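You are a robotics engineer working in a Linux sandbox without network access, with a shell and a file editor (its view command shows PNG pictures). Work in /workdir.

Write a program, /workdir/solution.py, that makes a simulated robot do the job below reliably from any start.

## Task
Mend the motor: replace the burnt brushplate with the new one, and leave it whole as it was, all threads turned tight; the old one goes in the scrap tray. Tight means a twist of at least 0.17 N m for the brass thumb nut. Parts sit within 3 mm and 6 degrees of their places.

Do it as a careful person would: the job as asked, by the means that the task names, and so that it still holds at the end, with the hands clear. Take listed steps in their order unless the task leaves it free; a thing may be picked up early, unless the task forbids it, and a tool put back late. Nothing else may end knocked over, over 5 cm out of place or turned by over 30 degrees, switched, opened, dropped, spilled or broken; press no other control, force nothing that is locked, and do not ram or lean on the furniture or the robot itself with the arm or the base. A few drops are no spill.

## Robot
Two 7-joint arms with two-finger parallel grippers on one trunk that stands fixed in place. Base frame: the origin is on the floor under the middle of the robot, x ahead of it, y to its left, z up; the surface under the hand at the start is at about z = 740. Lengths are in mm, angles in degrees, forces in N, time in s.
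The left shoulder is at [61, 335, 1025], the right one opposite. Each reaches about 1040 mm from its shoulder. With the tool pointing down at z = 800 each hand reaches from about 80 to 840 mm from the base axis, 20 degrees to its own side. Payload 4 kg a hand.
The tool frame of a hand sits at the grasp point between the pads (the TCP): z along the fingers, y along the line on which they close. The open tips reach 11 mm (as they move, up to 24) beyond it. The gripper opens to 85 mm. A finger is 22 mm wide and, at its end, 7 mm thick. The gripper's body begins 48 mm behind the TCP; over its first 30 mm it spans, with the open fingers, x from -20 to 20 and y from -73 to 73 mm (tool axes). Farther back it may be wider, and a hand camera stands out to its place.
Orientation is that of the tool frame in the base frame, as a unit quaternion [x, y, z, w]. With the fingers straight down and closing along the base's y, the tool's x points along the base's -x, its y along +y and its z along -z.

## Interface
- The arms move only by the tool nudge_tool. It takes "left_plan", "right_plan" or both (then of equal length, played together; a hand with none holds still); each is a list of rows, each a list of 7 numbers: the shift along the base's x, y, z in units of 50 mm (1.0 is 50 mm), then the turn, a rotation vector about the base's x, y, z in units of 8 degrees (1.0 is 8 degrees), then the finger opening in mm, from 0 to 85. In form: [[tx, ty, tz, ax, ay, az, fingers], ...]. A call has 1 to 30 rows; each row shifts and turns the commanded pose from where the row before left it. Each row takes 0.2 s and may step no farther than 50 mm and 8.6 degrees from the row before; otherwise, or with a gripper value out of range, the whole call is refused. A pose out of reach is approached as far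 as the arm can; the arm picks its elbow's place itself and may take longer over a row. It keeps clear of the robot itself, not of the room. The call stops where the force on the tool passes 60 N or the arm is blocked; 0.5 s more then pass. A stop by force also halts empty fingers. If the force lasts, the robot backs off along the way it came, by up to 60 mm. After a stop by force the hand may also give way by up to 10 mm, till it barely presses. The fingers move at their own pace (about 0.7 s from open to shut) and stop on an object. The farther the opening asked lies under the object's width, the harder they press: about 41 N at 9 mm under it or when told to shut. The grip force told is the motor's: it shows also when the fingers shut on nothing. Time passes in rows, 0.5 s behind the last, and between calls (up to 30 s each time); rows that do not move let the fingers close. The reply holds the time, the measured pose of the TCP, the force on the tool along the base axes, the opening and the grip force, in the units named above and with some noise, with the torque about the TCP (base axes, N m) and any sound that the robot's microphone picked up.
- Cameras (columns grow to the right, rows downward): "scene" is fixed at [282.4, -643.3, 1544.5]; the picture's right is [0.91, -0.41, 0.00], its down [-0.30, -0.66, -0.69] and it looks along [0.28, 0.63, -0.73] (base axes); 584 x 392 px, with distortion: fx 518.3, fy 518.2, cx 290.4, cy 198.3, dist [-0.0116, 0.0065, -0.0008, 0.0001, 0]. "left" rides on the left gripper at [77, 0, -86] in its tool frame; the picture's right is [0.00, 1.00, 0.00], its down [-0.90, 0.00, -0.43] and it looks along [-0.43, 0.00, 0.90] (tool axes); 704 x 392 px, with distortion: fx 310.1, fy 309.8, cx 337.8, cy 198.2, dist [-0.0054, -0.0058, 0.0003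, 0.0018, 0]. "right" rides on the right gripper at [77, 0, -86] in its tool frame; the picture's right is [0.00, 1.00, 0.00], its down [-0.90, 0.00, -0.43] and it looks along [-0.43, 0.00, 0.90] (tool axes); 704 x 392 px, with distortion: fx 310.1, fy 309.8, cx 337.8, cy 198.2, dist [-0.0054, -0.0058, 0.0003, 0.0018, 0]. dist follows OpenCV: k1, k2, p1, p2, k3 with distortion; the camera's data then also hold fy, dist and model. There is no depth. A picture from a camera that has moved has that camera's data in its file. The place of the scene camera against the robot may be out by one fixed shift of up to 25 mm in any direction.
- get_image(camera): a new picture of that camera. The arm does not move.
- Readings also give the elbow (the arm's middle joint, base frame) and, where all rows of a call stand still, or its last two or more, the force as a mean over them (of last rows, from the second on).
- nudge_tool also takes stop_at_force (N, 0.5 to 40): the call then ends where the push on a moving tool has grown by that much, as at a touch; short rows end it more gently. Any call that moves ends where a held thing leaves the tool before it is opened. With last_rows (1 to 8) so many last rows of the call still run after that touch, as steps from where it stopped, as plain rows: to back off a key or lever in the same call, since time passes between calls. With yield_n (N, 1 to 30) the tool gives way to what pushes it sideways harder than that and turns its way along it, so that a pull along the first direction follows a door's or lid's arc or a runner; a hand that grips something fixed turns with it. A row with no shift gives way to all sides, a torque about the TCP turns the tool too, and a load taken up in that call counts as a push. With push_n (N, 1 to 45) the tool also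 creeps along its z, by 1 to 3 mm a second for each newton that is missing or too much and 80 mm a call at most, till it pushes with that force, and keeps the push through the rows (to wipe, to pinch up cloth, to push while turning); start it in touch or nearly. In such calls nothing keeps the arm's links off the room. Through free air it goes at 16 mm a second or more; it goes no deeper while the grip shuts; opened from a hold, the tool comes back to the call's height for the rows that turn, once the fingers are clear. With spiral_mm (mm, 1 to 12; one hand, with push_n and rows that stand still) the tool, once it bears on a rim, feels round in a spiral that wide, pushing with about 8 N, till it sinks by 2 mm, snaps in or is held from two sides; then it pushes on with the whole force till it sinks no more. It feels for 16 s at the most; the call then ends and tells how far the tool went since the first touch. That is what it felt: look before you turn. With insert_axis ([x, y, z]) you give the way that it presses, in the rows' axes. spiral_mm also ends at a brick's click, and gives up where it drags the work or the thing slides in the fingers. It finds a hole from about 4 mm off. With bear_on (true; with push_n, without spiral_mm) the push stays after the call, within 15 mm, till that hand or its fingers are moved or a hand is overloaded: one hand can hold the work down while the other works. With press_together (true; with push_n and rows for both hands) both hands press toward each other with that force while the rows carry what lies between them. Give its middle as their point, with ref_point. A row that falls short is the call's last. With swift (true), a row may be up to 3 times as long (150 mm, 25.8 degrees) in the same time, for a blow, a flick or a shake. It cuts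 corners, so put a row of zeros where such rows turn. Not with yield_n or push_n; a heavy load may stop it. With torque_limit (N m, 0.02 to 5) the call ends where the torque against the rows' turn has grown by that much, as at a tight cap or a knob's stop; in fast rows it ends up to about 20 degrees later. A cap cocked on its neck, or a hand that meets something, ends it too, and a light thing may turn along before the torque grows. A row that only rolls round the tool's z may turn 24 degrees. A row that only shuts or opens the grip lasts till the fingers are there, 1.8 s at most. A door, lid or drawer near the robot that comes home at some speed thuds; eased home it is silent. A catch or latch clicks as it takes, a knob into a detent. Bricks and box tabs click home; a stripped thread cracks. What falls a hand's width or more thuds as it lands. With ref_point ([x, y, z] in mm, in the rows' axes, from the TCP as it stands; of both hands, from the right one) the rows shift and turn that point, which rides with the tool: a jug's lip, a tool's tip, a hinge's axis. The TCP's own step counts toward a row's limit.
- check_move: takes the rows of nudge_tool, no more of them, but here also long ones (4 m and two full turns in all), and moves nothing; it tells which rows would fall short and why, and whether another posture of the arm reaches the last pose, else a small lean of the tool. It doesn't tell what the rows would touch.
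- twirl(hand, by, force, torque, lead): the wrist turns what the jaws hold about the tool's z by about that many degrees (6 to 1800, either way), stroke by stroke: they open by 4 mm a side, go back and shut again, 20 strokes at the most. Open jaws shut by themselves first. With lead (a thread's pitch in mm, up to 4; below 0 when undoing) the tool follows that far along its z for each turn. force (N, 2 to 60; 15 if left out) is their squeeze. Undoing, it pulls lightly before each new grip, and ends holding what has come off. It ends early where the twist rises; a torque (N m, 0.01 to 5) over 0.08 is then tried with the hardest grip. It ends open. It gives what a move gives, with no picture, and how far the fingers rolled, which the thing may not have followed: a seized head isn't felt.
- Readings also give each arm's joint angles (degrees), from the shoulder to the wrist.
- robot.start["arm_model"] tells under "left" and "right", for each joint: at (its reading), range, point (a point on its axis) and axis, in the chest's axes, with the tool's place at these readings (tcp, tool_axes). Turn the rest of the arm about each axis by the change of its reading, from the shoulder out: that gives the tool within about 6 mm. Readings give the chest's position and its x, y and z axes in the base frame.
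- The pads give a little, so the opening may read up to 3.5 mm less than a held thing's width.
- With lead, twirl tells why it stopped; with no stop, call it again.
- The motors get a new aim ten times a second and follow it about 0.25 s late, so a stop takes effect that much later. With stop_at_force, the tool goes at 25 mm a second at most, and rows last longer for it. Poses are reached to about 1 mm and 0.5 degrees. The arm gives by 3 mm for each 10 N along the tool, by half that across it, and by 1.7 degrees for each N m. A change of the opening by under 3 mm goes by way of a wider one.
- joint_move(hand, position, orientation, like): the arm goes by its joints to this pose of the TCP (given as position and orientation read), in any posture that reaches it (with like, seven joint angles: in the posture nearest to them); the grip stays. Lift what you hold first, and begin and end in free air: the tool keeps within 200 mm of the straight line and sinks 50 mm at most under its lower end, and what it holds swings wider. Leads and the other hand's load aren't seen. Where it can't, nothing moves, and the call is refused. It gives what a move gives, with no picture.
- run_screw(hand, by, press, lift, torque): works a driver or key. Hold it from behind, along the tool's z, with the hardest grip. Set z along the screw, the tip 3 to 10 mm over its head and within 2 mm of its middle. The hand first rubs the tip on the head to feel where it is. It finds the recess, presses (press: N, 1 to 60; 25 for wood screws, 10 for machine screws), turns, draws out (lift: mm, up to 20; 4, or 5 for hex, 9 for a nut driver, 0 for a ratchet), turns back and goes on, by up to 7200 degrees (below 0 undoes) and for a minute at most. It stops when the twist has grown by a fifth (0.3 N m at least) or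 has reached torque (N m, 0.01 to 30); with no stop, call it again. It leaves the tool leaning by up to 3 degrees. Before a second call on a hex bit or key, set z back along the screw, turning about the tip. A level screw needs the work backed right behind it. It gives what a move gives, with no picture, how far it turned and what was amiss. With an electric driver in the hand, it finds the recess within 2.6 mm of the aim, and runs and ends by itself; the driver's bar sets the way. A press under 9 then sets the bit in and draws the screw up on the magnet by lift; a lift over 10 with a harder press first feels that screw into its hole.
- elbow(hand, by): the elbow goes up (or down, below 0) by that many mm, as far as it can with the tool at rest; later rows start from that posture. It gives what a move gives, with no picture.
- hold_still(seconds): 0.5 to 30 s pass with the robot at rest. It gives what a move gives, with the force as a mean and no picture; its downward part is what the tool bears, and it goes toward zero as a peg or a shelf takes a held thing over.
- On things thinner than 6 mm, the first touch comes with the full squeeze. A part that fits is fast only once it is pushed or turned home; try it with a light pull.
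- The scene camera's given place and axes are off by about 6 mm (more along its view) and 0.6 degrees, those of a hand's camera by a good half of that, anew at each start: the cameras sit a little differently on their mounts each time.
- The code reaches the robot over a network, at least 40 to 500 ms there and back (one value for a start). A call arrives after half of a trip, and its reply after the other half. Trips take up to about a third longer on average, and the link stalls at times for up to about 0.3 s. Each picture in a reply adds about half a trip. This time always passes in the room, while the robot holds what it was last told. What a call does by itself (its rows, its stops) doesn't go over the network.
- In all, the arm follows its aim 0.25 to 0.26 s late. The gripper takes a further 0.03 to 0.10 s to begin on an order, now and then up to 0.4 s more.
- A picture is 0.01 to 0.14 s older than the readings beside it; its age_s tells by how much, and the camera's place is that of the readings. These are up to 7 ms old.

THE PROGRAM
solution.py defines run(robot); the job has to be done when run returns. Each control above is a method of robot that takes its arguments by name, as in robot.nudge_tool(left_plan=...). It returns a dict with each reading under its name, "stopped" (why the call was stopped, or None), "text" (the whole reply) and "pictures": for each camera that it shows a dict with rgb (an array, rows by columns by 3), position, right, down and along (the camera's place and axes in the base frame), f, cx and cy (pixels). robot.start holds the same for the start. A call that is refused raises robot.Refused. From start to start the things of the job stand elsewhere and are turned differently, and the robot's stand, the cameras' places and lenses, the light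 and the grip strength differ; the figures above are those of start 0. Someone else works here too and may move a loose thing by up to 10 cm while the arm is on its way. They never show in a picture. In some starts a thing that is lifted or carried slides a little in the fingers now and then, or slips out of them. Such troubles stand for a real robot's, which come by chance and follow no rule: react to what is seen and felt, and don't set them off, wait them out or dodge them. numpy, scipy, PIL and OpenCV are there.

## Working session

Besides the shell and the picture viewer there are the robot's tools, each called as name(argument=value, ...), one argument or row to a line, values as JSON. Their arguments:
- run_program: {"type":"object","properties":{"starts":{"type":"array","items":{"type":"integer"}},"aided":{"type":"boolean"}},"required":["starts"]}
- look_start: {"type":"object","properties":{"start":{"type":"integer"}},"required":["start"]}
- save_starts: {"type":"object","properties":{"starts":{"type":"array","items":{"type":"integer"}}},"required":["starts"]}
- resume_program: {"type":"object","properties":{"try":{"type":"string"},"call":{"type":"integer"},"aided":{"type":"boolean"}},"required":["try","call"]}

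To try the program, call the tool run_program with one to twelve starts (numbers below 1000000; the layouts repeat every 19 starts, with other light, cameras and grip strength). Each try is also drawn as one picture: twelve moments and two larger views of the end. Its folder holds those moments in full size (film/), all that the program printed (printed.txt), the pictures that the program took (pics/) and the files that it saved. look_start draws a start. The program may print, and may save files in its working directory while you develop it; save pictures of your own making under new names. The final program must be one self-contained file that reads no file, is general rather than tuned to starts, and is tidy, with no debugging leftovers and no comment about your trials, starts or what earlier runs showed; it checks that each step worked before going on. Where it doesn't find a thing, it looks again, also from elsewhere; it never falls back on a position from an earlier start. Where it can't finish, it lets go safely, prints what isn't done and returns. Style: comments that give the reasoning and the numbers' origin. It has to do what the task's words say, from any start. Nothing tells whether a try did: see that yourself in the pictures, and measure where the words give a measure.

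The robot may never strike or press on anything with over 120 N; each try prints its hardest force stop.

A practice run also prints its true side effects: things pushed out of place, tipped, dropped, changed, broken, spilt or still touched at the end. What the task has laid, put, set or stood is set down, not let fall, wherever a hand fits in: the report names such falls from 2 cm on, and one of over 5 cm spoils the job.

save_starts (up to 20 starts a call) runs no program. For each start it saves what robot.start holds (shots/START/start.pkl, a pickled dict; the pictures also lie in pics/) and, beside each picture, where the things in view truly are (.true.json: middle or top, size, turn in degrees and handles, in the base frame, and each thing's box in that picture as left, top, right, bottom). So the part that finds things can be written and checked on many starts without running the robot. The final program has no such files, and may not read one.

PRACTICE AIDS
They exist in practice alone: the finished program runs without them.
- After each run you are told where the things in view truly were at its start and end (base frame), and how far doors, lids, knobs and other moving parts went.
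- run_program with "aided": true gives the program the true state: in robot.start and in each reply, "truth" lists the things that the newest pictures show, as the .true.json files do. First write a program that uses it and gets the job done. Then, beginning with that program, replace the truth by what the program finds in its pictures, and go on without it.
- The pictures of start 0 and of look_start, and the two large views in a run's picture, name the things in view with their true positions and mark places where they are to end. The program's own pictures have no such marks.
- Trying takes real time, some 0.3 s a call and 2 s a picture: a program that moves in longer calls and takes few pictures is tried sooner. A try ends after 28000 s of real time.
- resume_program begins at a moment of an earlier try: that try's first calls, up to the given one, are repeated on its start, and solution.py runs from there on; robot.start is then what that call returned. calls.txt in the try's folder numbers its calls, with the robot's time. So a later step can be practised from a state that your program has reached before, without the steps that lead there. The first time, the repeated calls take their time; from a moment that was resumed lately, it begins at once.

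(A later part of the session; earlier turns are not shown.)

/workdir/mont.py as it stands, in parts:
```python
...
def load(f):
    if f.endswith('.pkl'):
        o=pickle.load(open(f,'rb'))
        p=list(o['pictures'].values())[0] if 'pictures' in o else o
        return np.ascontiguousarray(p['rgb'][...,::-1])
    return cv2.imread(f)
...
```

View /workdir/v/a.png

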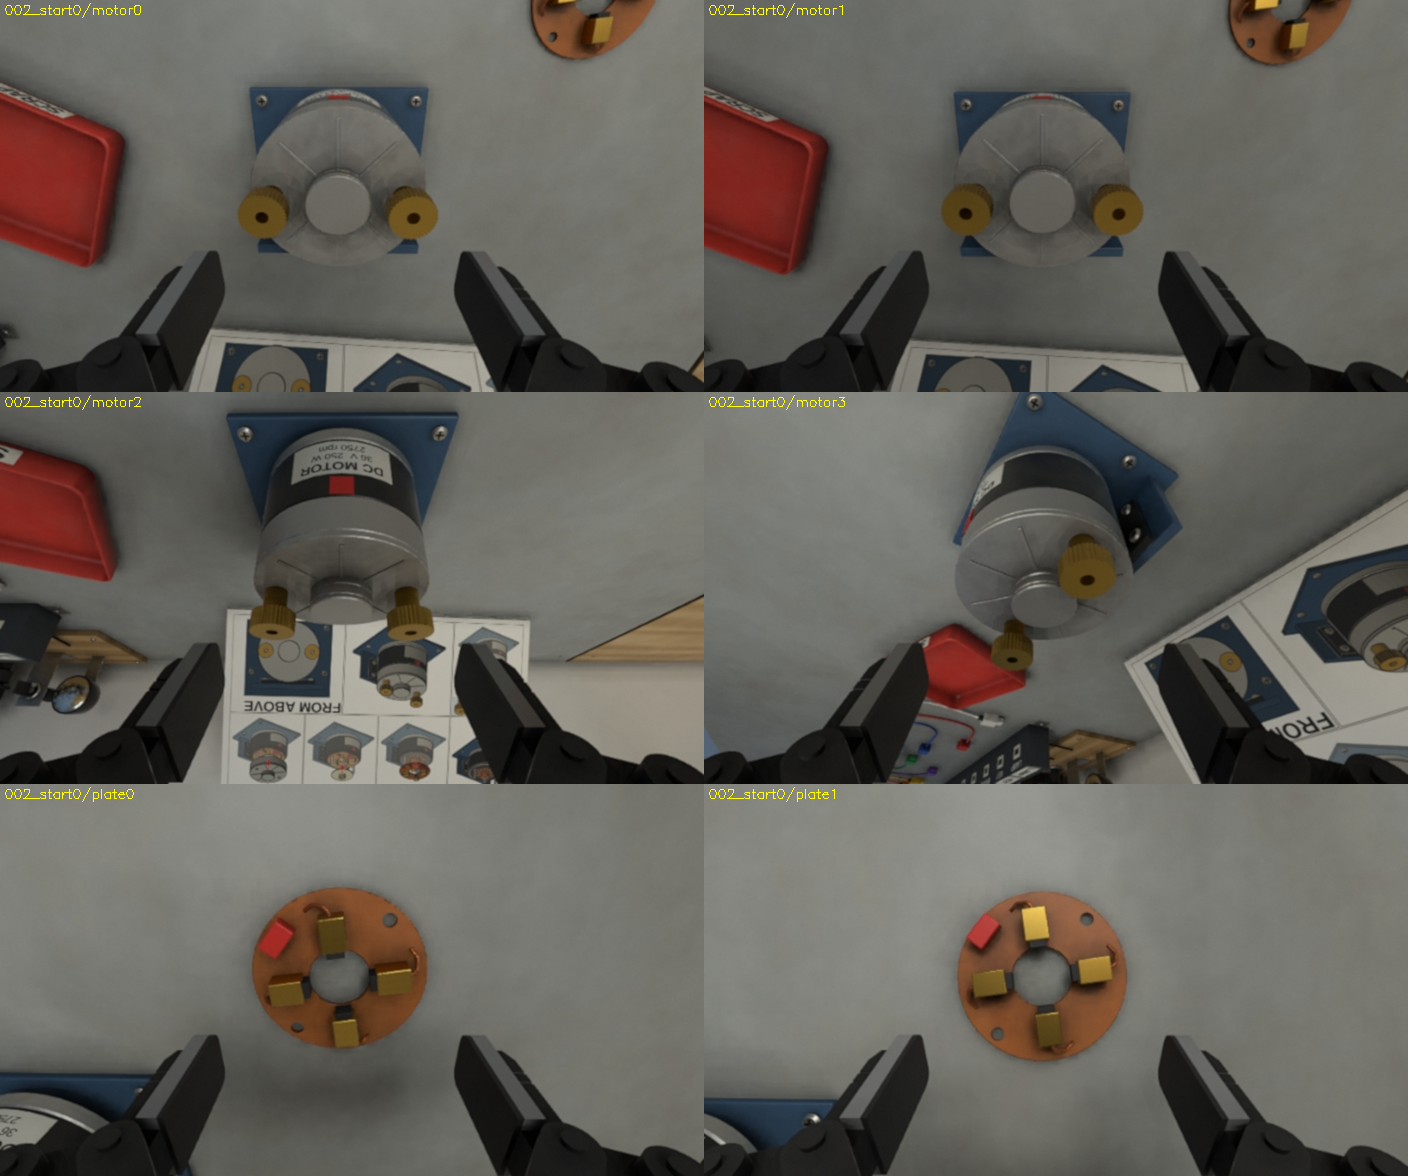

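View /workdir/v/b.png

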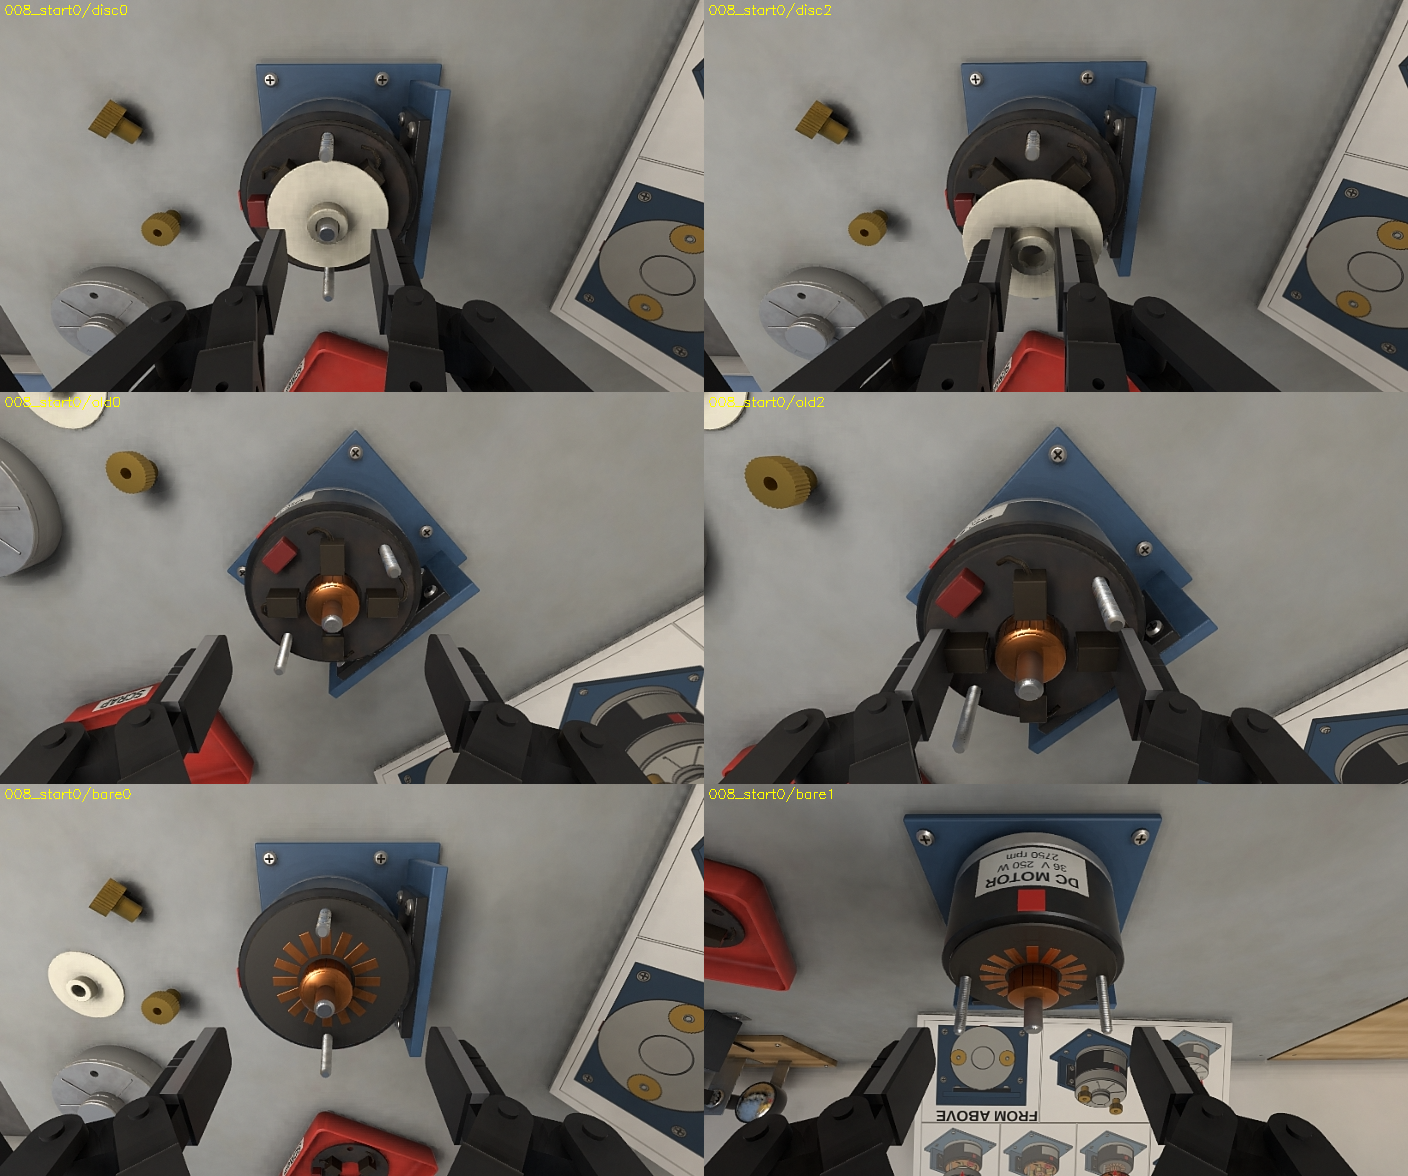

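View /workdir/v/c.png

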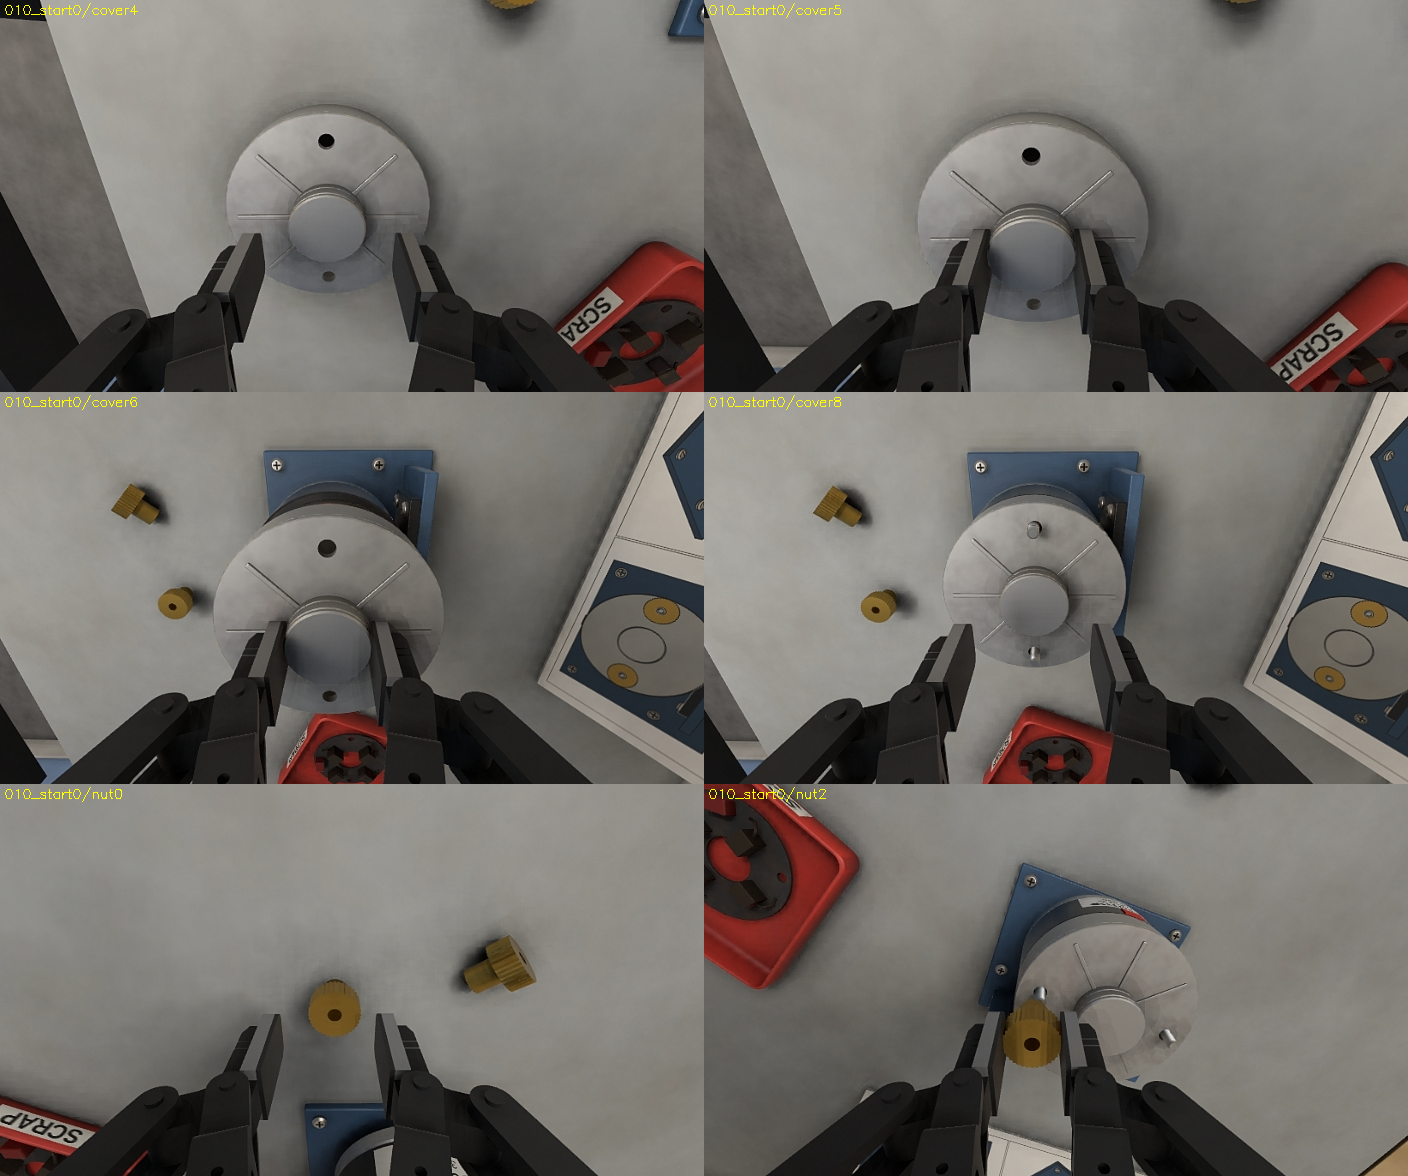

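```bash
cd /workdir && grep -h -i "commanded pose" runs/*/printed.txt | cut -c1-420 | sort | uniq | head -12; head -20 runs/012_start0/calls.txt | cut -c1-200; ls runs/012_start0/pics | head; python3 - <<'E'
import pickle,json,numpy as np
o=pickle.load(open('shots/0/start.pkl','rb'))
print(o.keys()); print({k:(v if k!='rgb' else v.shape) for k,v in o['pictures']['left'].items()})
print(json.dumps(o['arm_model']['right'])[:1500])
for s in range(19):
    T={}
    for c in ('scene','left','right'):
        for t in json.load(open(f'shots/{s}/pics/000_{c}.true.json'))['things']: T[t['name']]=t
    if s==0: print(list(T))
    o=pickle.load(open(f'shots/{s}/start.pkl','rb'))
    g=lambda k:[(np.round(t.get('centre',t.get('top'))[:2]).astype(int).tolist(),round(t['yaw'])) for n,t in T.items() if k in n]
    print(s,g('cover'),'new',g('new'),'tray',g('tray'),'leaf',g('leaf'),np.round(o['left_position']),np.round(o['right_position']))
E
```

```text
   TXT ["right joints allow a turn about the tool's z of: [240.0, -210.0]", "stopped in row 7 (right hand): the force on the tool changed by as much as was asked; the commanded pose now lies on the row's line, as far along as the tool got"]
   TXT ["right joints allow a turn about the tool's z of: [250.0, -140.0]", "stopped in row 10 (right hand): the force on the tool changed by as much as was asked; the commanded pose now lies on the row's line, as far along as the tool got"]
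   TXT ["right joints allow a turn about the tool's z of: [300.0, -90.0]", "stopped in row 21 (right hand): the force on the tool changed by as much as was asked; the commanded pose now lies on the row's line, as far along as the tool got"]
   TXT ["right joints allow a turn about the tool's z of: [360.0, -70.0]", "stopped in row 13 (right hand): the force on the tool changed by as much as was asked; the commanded pose now lies on the row's line, as far along as the tool got"]
   TXT ["right joints allow a turn about the tool's z of: [360.0, -70.0]", "stopped in row 6 (right hand): the force on the tool changed by as much as was asked; the commanded pose now lies on the row's line, as far along as the tool got"]
   TXT ["right joints allow a turn about the tool's z of: [360.0, -70.0]", "stopped in row 7 (right hand): the force on the tool changed by as much as was asked; the commanded pose now lies on the row's line, as far along as the tool got"]
   TXT ["right joints allow a turn about the tool's z of: [360.0, -70.0]", "stopped in row 9 (right hand): the force on the tool changed by as much as was asked; the commanded pose now lies on the row's line, as far along as the tool got"]
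   TXT ["right joints allow a turn about the tool's z of: [360.0, -80.0]", "stopped in row 26 (right hand): the force on the tool changed by as much as was asked; the commanded pose now lies on the row's line, as far along as the tool got"]
   TXT ["right joints allow a turn about the tool's z of: [360.0, -80.0]", "stopped in row 6 (right hand): the force on the tool changed by as much as was asked; the commanded pose now lies on the row's line, as far along as the tool got"]
down t 295.3 right [500.7, -98.7, 781.9] [-141.6   -0.2   -0.2] F [-0.1, 0.4, 0.2] T [-0.01, 0.02, 0.02] gap 24.3 41.0 stop stopped in row 7 (right hand): the force on the tool changed by as much as was asked; the commanded pose now lies on the row's line, as far along as the tool got J7 48.4
down t 416.2 right [500.1, -29.8, 780.9] [-0.2 -0.1 -0.3] F [0.1, 0.1, 0.0] T [-0.04, -0.02, 0.01] gap 24.8 41.1 stop stopped in row 6 (right hand): the force on the tool changed by as much as was asked; the commanded pose now lies on the row's line, as far along as the tool got J7 102.5
down t 451.5 right [430.7, -199.1, 763.9] [ 0.   0.2 -0. ] F [-0.2, 0.4, 0.6] T [0.05, 0.0, 0.01] gap 0.1 32.8 stop stopped in row 26 (right hand): the force on the tool changed by as much as was asked; the commanded pose now lies on the row's line, as far along as the tool got J7 100.2
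1 2.9 s nudge_tool
2 5.7 s nudge_tool
3 7.6 s nudge_tool
4 11.2 s nudge_tool
5 12.7 s hold_still
6 14.5 s nudge_tool
7 17.3 s nudge_tool
8 18.8 s hold_still
9 20.7 s nudge_tool
10 23.1 s nudge_tool
11 24.5 s hold_still
12 26.4 s nudge_tool
13 28.6 s nudge_tool
14 30.1 s hold_still
15 32.0 s nudge_tool
16 34.2 s nudge_tool
17 35.7 s hold_still
18 37.5 s nudge_tool
19 39.7 s nudge_tool
20 41.1 s hold_still
414_right.json
414_right.png
427_right.json
427_right.png
430_right.json
430_right.png
434_right.json
434_right.png
443_right.json
443_right.png
dict_keys(['stopped', 'text', 'time', 'left_position', 'left_orientation', 'left_wrist_force', 'left_ft_torque', 'left_finger_gap', 'left_grip_force', 'left_joint angles', 'left_elbow', 'right_position', 'right_orientation', 'right_wrist_force', 'right_ft_torque', 'right_finger_gap', 'right_grip_force', 'right_joint angles', 'right_elbow', 'chest position', 'chest axes', 'pictures', 'arm_model'])
{'position': array([ 371.5,  100.3, 1198.1]), 'right': array([-1.7e-03,  1.0e+00,  3.0e-04]), 'down': array([0.9029, 0.0014, 0.4301]), 'along': array([ 0.4301,  0.0011, -0.9029]), 'f': 310.1, 'cx': 337.8, 'cy': 198.2, 'fy': 309.8, 'dist': array([-0.0054, -0.0058,  0.0003,  0.0018,  0.    ]), 'model': 'radial', 'age_s': 0.078, 'rgb': (392, 704, 3)}
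{"at": [-14.94, 14.45, -48.09, 78.79, 10.7, 91.39, 148.05], "range": [[-175.0, 175.0], [-126.0, 126.0], [-175.0, 175.0], [2.0, 145.0], [-175.0, 175.0], [-117.0, 117.0], [-175.0, 175.0]], "point": [[60.0, -330.0, -128.4], [58.6, -335.2, 0.0], [107.7, -354.9, 203.7], [155.1, -363.1, 408.6], [328.5, -247.5, 415.0], [418.3, -191.3, 417.6], [418.2, -191.1, 250.1]], "axis": [[0.0, 0.0, 1.0], [0.2578, 0.9662, 0.0], [-0.2411, 0.0643, -0.9684], [-0.5241, 0.8311, 0.1857], [-0.8481, -0.5293, -0.0247], [-0.5295, 0.8483, 0.0002], [-0.0003, -0.0004, 1.0]], "slides": [false, false, false, false, false, false, false], "tcp": [418.3, -191.0, 108.1], "tool_axes": [[-1.0, -0.0004, -0.0003], [-0.0004, 1.0, 0.0005], [0.0003, 0.0004, -1.0]]}
['new brushplate', 'motor end cover', 'brass thumb nut', 'scrap tray']
0 [([635, -50], -90)] new [([519, 130], -38)] tray [([656, -320], -116)] leaf [] [ 449.  101. 1113.] [ 418. -191. 1133.]
1 [([585, 0], -90)] new [([534, 190], -143)] tray [([563, -226], -90)] leaf [] [ 426.  173. 1071.] [ 502. -207. 1048.]
2 [([635, 50], -90)] new [([591, 251], 69)] tray [([624, -188], -89)] leaf [] [ 394.  238. 1103.] [ 526. -137. 1033.]
3 [([585, -50], -90)] new [([430, 82], -2)] tray [([513, -309], -74)] leaf [] [ 448.  104. 1083.] [ 529. -370. 1035.]
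4 [([635, 100], -90)] new [([607, 261], 163)] tray [([719, -152], -111)] leaf [] [ 468.  276. 1088.] [ 440. -133. 1074.]
5 [([635, -50], -90)] new [([534, 171], -150)] tray [([649, -314], -55)] leaf [] [ 447.  105. 1065.] [ 422. -182. 1109.]
6 [([585, 0], -90)] new [([527, 149], -72)] tray [([551, -255], -94)] leaf [] [ 426.  174. 1066.] [ 477. -261. 1038.]
7 [([585, -50], -90)] new [([683, 158], -41)] tray [([517, -299], -91)] leaf [] [ 436.  147. 1118.] [ 508. -280. 1044.]
8 [([685, -50], -90)] new [([537, 55], 58)] tray [([664, -315], -106)] leaf [] [ 440.  132. 1086.] [ 492. -230. 1065.]
9 [([635, 0], -90)] new [([692, 136], 91)] tray [([638, -198], -104)] leaf [] [ 408.  211. 1097.] [ 422. -183. 1079.]
10 [([535, 100], -90)] new [([616, 258], 59)] tray [([589, -69], -86)] leaf [] [ 483.  341. 1064.] [ 366.  -85. 1137.]
11 [([535, 0], -90)] new [([509, 250], 97)] tray [([617, -192], -83)] leaf [] [ 426.  174. 1112.] [ 419. -190. 1102.]
12 [([585, -50], -90)] new [([541, 184], -58)] tray [([499, -209], -98)] leaf [] [ 445.  115. 1103.] [ 467. -278. 1078.]
13 [([585, 0], -90)] new [([425, 50], -16)] tray [([635, -210], -67)] leaf [] [ 430.  164. 1076.] [ 427. -171. 1130.]
14 [([535, -50], -90)] new [([441, 114], 163)] tray [([608, -300], -86)] leaf [([757, 49], -89)] [ 428.  167. 1123.] [ 494. -225. 1029.]
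15 [([535, 50], -90)] new [([425, 198], 116)] tray [([683, -179], -84)] leaf [([745, 138], -94)] [ 405.  218. 1107.] [ 446. -113. 1127.]
16 [([685, -50], -90)] new [([541, 167], -116)] tray [([658, -313], -107)] leaf [] [ 430.  164. 1089.] [ 416. -197. 1130.]
17 [([585, 0], -90)] new [([658, 203], -120)] tray [([551, -255], -55)] leaf [] [ 430.  162. 1083.] [ 436. -146. 1126.]
18 [([585, -50], -90)] new [([563, 96], 73)] tray [([620, -313], -91)] leaf [] [ 430.  162. 1133.] [ 392. -241. 1120.]
```

```bash
cd /workdir && cat > ortho0.py <<'E'
import pickle,cv2,numpy as np
def proj(p,P):
    R=np.array([p['right'],p['down'],p['along']]);q=(P-p['position'])@R.T
    x,y=q[...,0]/q[...,2],q[...,1]/q[...,2];k1,k2,p1,p2,k3=p['dist'];r2=x*x+y*y
    k=1+k1*r2+k2*r2*r2
    return np.stack([p['f']*(x*k+2*p1*x*y+p2*(r2+2*x*x))+p['cx'],p['fy']*(y*k+p1*(r2+2*y*y)+2*p2*x*y)+p['cy']],-1)
ims=[]
for s in range(19):
    o=pickle.load(open(f'shots/{s}/start.pkl','rb'))
    X,Y=np.meshgrid(np.arange(900,150,-3.5),np.arange(500,-500,-3.5),indexing='ij')
    P=np.stack([X,Y,0*X+740],-1)
    for c in ('right',):
        uv=proj(o['pictures'][c],P).astype('f4')
        a=cv2.remap(o['pictures'][c]['rgb'],uv[...,0],uv[...,1],cv2.INTER_LINEAR)
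        uv=proj(o['pictures']['left'],P).astype('f4')
        b=cv2.remap(o['pictures']['left']['rgb'],uv[...,0],uv[...,1],cv2.INTER_LINEAR)
        im=np.where((Y>0)[...,None],b,a)[...,::-1].copy()
    for x in (300,400): cv2.line(im,(0,int((900-x)/3.5)),(8,int((900-x)/3.5)),(0,255,255))
    cv2.putText(im,str(s),(130,205),0,.5,(0,255,255))
    ims.append(im)
ims.append(ims[0]*0)
cv2.imwrite('v/a.png',np.vstack([np.hstack(ims[i:i+5]) for i in range(0,20,5)]))
E
python3 ortho0.py
```

```text
(no output)
```

View /workdir/v/a.png

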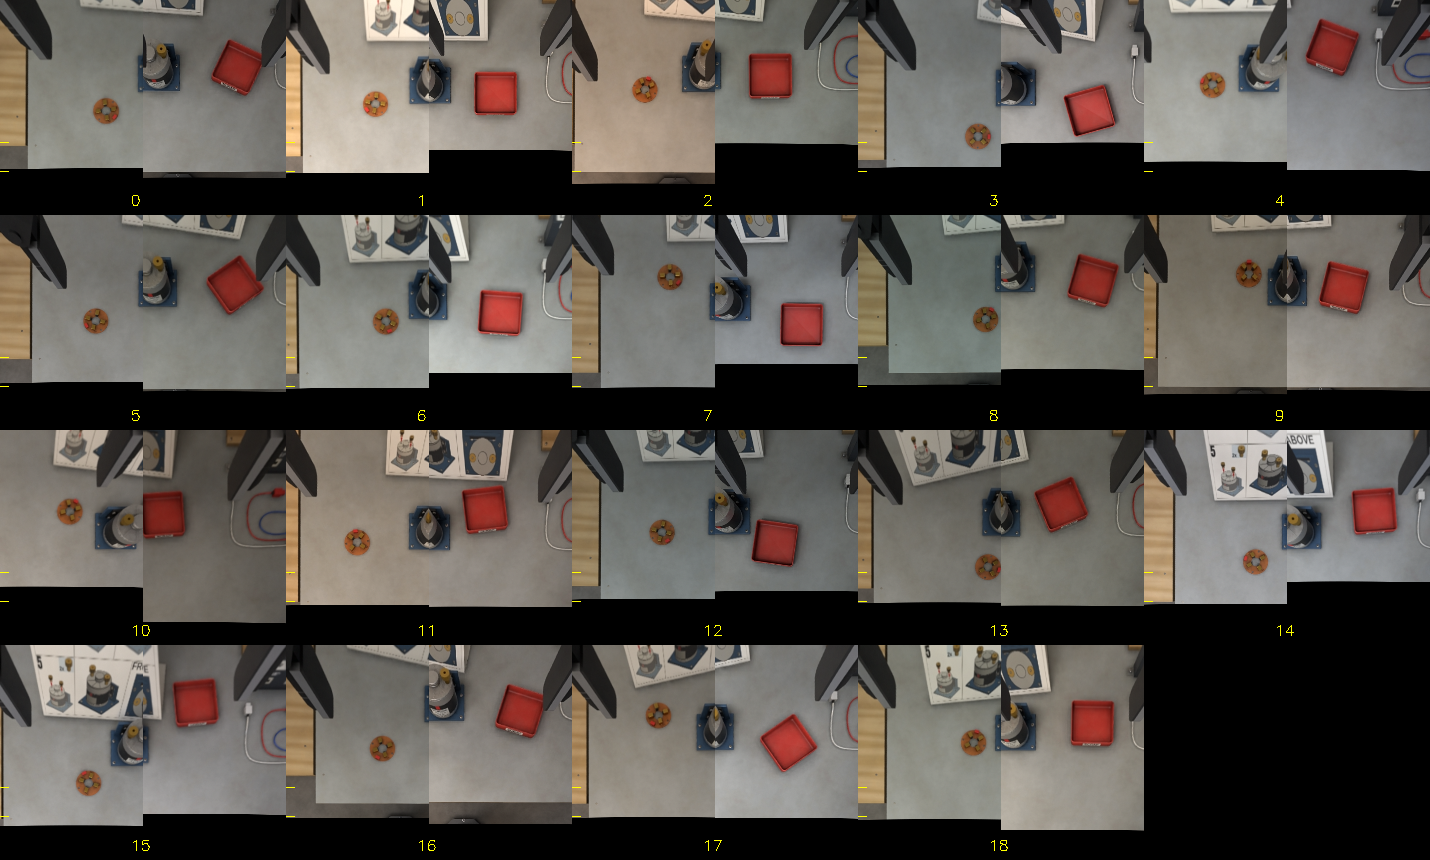

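```bash
mkdir -p /workdir/src && cd /workdir && cat > src/arm.py <<'E'
# --------------------------------------------------------------------------- arms

class Trouble(Exception):
    """A step did not work; the message says what was seen or felt."""


def wrap(angle, period=360.0):
    return (angle + period / 2) % period - period / 2


def heading(degrees):
    return np.array([np.cos(np.radians(degrees)), np.sin(np.radians(degrees)), 0.0])


def bearing(vector):
    return np.degrees(np.arctan2(vector[1], vector[0]))


def up(mm):
    return np.array([0.0, 0.0, mm])


def at_height(point, z):
    return np.array([point[0], point[1], z], float)


def flat_distance(a, b):
    return float(np.hypot(a[0] - b[0], a[1] - b[1]))


FINGERS_DOWN = Rotation.from_quat([0, 1, 0, 0])


def attitude(yaw, pitch=0.0, roll=0.0):
    """Tool orientation. At yaw 0 the camera is on the robot's side of the hand;
    a positive pitch leans the fingertips away from the camera."""
    return Rotation.from_euler('ZYX', [yaw, -pitch, roll], degrees=True) * FINGERS_DOWN


def angles_of(orientation):
    return (orientation * FINGERS_DOWN.inv()).as_euler('ZYX', degrees=True) * [1, -1, 1]


def tip_reach(opening):
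    """How far the fingertips stand out beyond the TCP (felt on a flat surface)."""
    return float(np.interp(opening, [12, 25, 31, 50, 68, 85], [24.3, 23.8, 23.1, 20.9, 16.7, 10.6]))


class Arm:
    """One arm, steered by absolute poses. Rows count from the commanded pose and the
    measured one wobbles round that by half a millimetre, so the commanded pose is
    tracked here and only drawn slowly towards the readings."""

    WRIST = 309.5       # wrist centre behind the TCP (arm model)
    SPAN = 728.0        # shoulder to wrist centre: 735 at full stretch, less a margin

    def __init__(self, robot, name):
        self.robot, self.name = robot, name
        self.side = 1 if name == 'left' else -1
        self.shoulder = np.array([60.0, 335.0 * self.side, 1025.0])
        self.reply = robot.start
        self.opening = 85.0
        self.camera_fix = np.zeros(6)
        self.aim = self.position
        self.angles = angles_of(self.orientation)

    def read(self, key):
        return np.array(self.reply[f'{self.name}_{key}'], float)

    @property
    def position(self):
        return self.read('position')

    @property
    def orientation(self):
        return Rotation.from_quat(self.read('orientation'))

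    @property
    def gap(self):
        return float(self.read('finger_gap'))

    @property
    def yaw(self):
        return self.angles[0]

    def spare_reach(self, point, yaw=0.0, pitch=0.0):
        wrist = point - self.WRIST * attitude(yaw, pitch).apply([0, 0, 1])
        return self.SPAN - np.linalg.norm(wrist - self.shoulder)

    def within_reach(self, point):
        """The point, drawn in towards the shoulder as far as an upright hand needs it."""
        rise = point[2] + self.WRIST - self.shoulder[2]
        most = np.sqrt(self.SPAN ** 2 - rise ** 2)
        out = np.array(point, float) - at_height(self.shoulder, point[2])
        return point - out * max(0.0, 1 - most / np.linalg.norm(out))

    def yaw_range(self, point):
        """Yaws that keep the last joint inside its +-175 degrees. It reads about 167
        when the hand's yaw equals the arm's bearing; the elbow's place adds +-8."""
        ends = bearing(point - self.shoulder) + self.side * np.array([6.0, 328.0])
        return ends.min(), ends.max()

    def unwound(self, yaw, point):
        """The same heading as a yaw inside the wrist's range, or None."""
        low, high = self.yaw_range(point)
        yaw = low + (yaw - low) % 360
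        return yaw if yaw <= high else None

    def easy_yaw(self, point):
        """The yaw nearest to 'camera towards the robot' that the wrist allows."""
        return float(np.clip(0.0, *self.yaw_range(point)))

    def adopt_reading(self):
        turn = angles_of(self.orientation) - self.angles
        self.aim, self.angles = self.position, self.angles + wrap(turn)

    def play(self, poses, **options):
        """Goes through (position, angles, opening) poses, one a row. Returns why it stopped."""
        for first in range(0, len(poses), 30):
            batch = poses[first:first + 30]
            path = [(self.aim, self.angles, self.opening)] + batch
            rows = []
            for (p0, a0, _), (p1, a1, opening) in zip(path, batch):
                turn = (attitude(*a1) * attitude(*a0).inv()).as_rotvec(degrees=True)
                rows.append([float(x) for x in (*np.round((p1 - p0) / 50, 9), *np.round(turn / 8, 9), opening)])
            self.reply = self.robot.nudge_tool(**{self.name + '_plan': rows}, **options)
            stopped = self.reply['stopped']
            row = re.search(r'row (\d+)', stopped or '')
            last = min(int(row.group(1)), len(batch)) if row else len(batch)
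            self.aim, self.angles, self.opening = path[last]
            if not stopped:
                continue
            step = self.aim - path[last - 1][0]
            if "row's line" in stopped and step.any():
                self.aim = self.aim + step * ((self.position - self.aim) @ step) / (step @ step)
            else:
                self.adopt_reading()
            return stopped
        return None

    def line(self, to=None, yaw=None, pitch=0.0, roll=0.0, opening=None, step=45.0):
        """Rows of a straight move; without a yaw the orientation stays."""
        to = self.aim if to is None else np.array(to, float)
        angles = self.angles if yaw is None else np.array([yaw, pitch, roll], float)
        count = int(np.ceil(max(1.0, np.linalg.norm(to - self.aim) / step,
                                np.abs(angles - self.angles).sum() / 8.4)))
        return [(self.aim + (to - self.aim) * k, self.angles + (angles - self.angles) * k,
                 self.opening if opening is None else opening) for k in np.arange(1, count + 1) / count]

    def go(self, to=None, yaw=None, pitch=0.0, roll=0.0, opening=None, step=45.0):
        """A move through free air, checked against the readings."""
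        poses = self.line(to, yaw, pitch, roll, opening, step)
        goal, angles, opening = poses[-1]
        for _ in range(3):
            stopped = self.play(poses)
            if stopped:
                raise Trouble(f'{self.name} arm: {stopped}')
            miss = self.position - goal
            if np.linalg.norm(miss) > 1.5:
                self.rest(2)
                miss = self.position - goal
            if np.linalg.norm(miss) < 2.5 and np.abs(wrap(angles_of(self.orientation) - angles)).max() < 2:
                self.aim = self.aim + 0.1 * miss
                return
            self.adopt_reading()
            poses = self.line(goal, *angles, opening, step)
        raise Trouble(f'{self.name} arm does not reach {np.round(goal)}')

    def rest(self, rows=2, opening=None):
        """Stands still; the reply's force is then a mean."""
        self.play([(self.aim, self.angles, self.opening if opening is None else opening)] * rows)

    def feel(self, to, force, step=2.0):
        """A slow straight move that ends at a touch. Tells whether there was one."""
        stopped = self.play(self.line(to, step=step), stop_at_force=force)
        if stopped and 'force' not in stopped:
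            raise Trouble(f'{self.name} arm: {stopped}')
        return bool(stopped)
E
cat > src/head.py <<'E'
import re

import cv2
import numpy as np
from scipy.optimize import least_squares
from scipy.spatial.transform import Rotation


E
cat > src/collect.py <<'E'
import pickle,time
def run(robot):
    T={t['name']:t for t in robot.start['truth']}
    M=np.array(T['motor end cover']['centre'],float); P=np.array(T['new brushplate']['centre'],float)
    arms=[Arm(robot,'left'),Arm(robot,'right')]
    arms.sort(key=lambda a:-a.spare_reach(at_height(M,900)))
    a,b=arms
    def pic(a,name):
        o=robot.get_image(camera=a.name); o['state']={k:v for k,v in a.reply.items() if k not in ('pictures','truth')}
        pickle.dump(o,open(name+'.pkl','wb'))
        print(name,a.reply['time'],a.position,np.round(a.position-a.aim,1),np.round(a.angles),np.round(wrap(angles_of(a.orientation)-a.angles),2),a.read('joint angles'))
    p=np.array([380,b.side*420,1050.]); b.go(p,b.easy_yaw(p))
    p=a.within_reach(at_height(M,960)); a.go(p,a.easy_yaw(p)); pic(a,'m0')
    p=at_height(M,905); y=a.easy_yaw(p); a.go(p,y); pic(a,'m1')
    for k in (1,2,3):
        if k==1: a.go(p,a.side*90)
        else:
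            t=a.reply['time']
            poses=[(a.aim,a.angles+[a.side*22.5*i,0,0],85) for i in (1,2,3,4)]
            print(a.play(poses,**({'swift':True} if k==3 else {})),a.reply['time']-t)
        pic(a,f'm{k+1}')
    t=a.reply['time']
    print(a.play([(a.aim,a.angles-[a.side*22.5*i,0,0],85) for i in range(1,12)],swift=True),a.reply['time']-t)
    pic(a,'m5')
    a.go(at_height(M,885),opening=0); a.rest(3)
    print('touch',a.feel(at_height(M,868),3,1.5),a.position,a.aim,a.read('wrist_force'))
    a.rest(3); print(a.position,a.read('wrist_force'))
    a.go(at_height(M,905),opening=85)
    p=a.within_reach(at_height(P,905)); a.go(p,a.easy_yaw(p)); pic(a,'p0')
    p=a.within_reach(at_height(P,860)); a.go(p,a.easy_yaw(p)); pic(a,'p1')
E
cat src/head.py src/arm.py src/collect.py > solution.py
```

```text
(no output)
```

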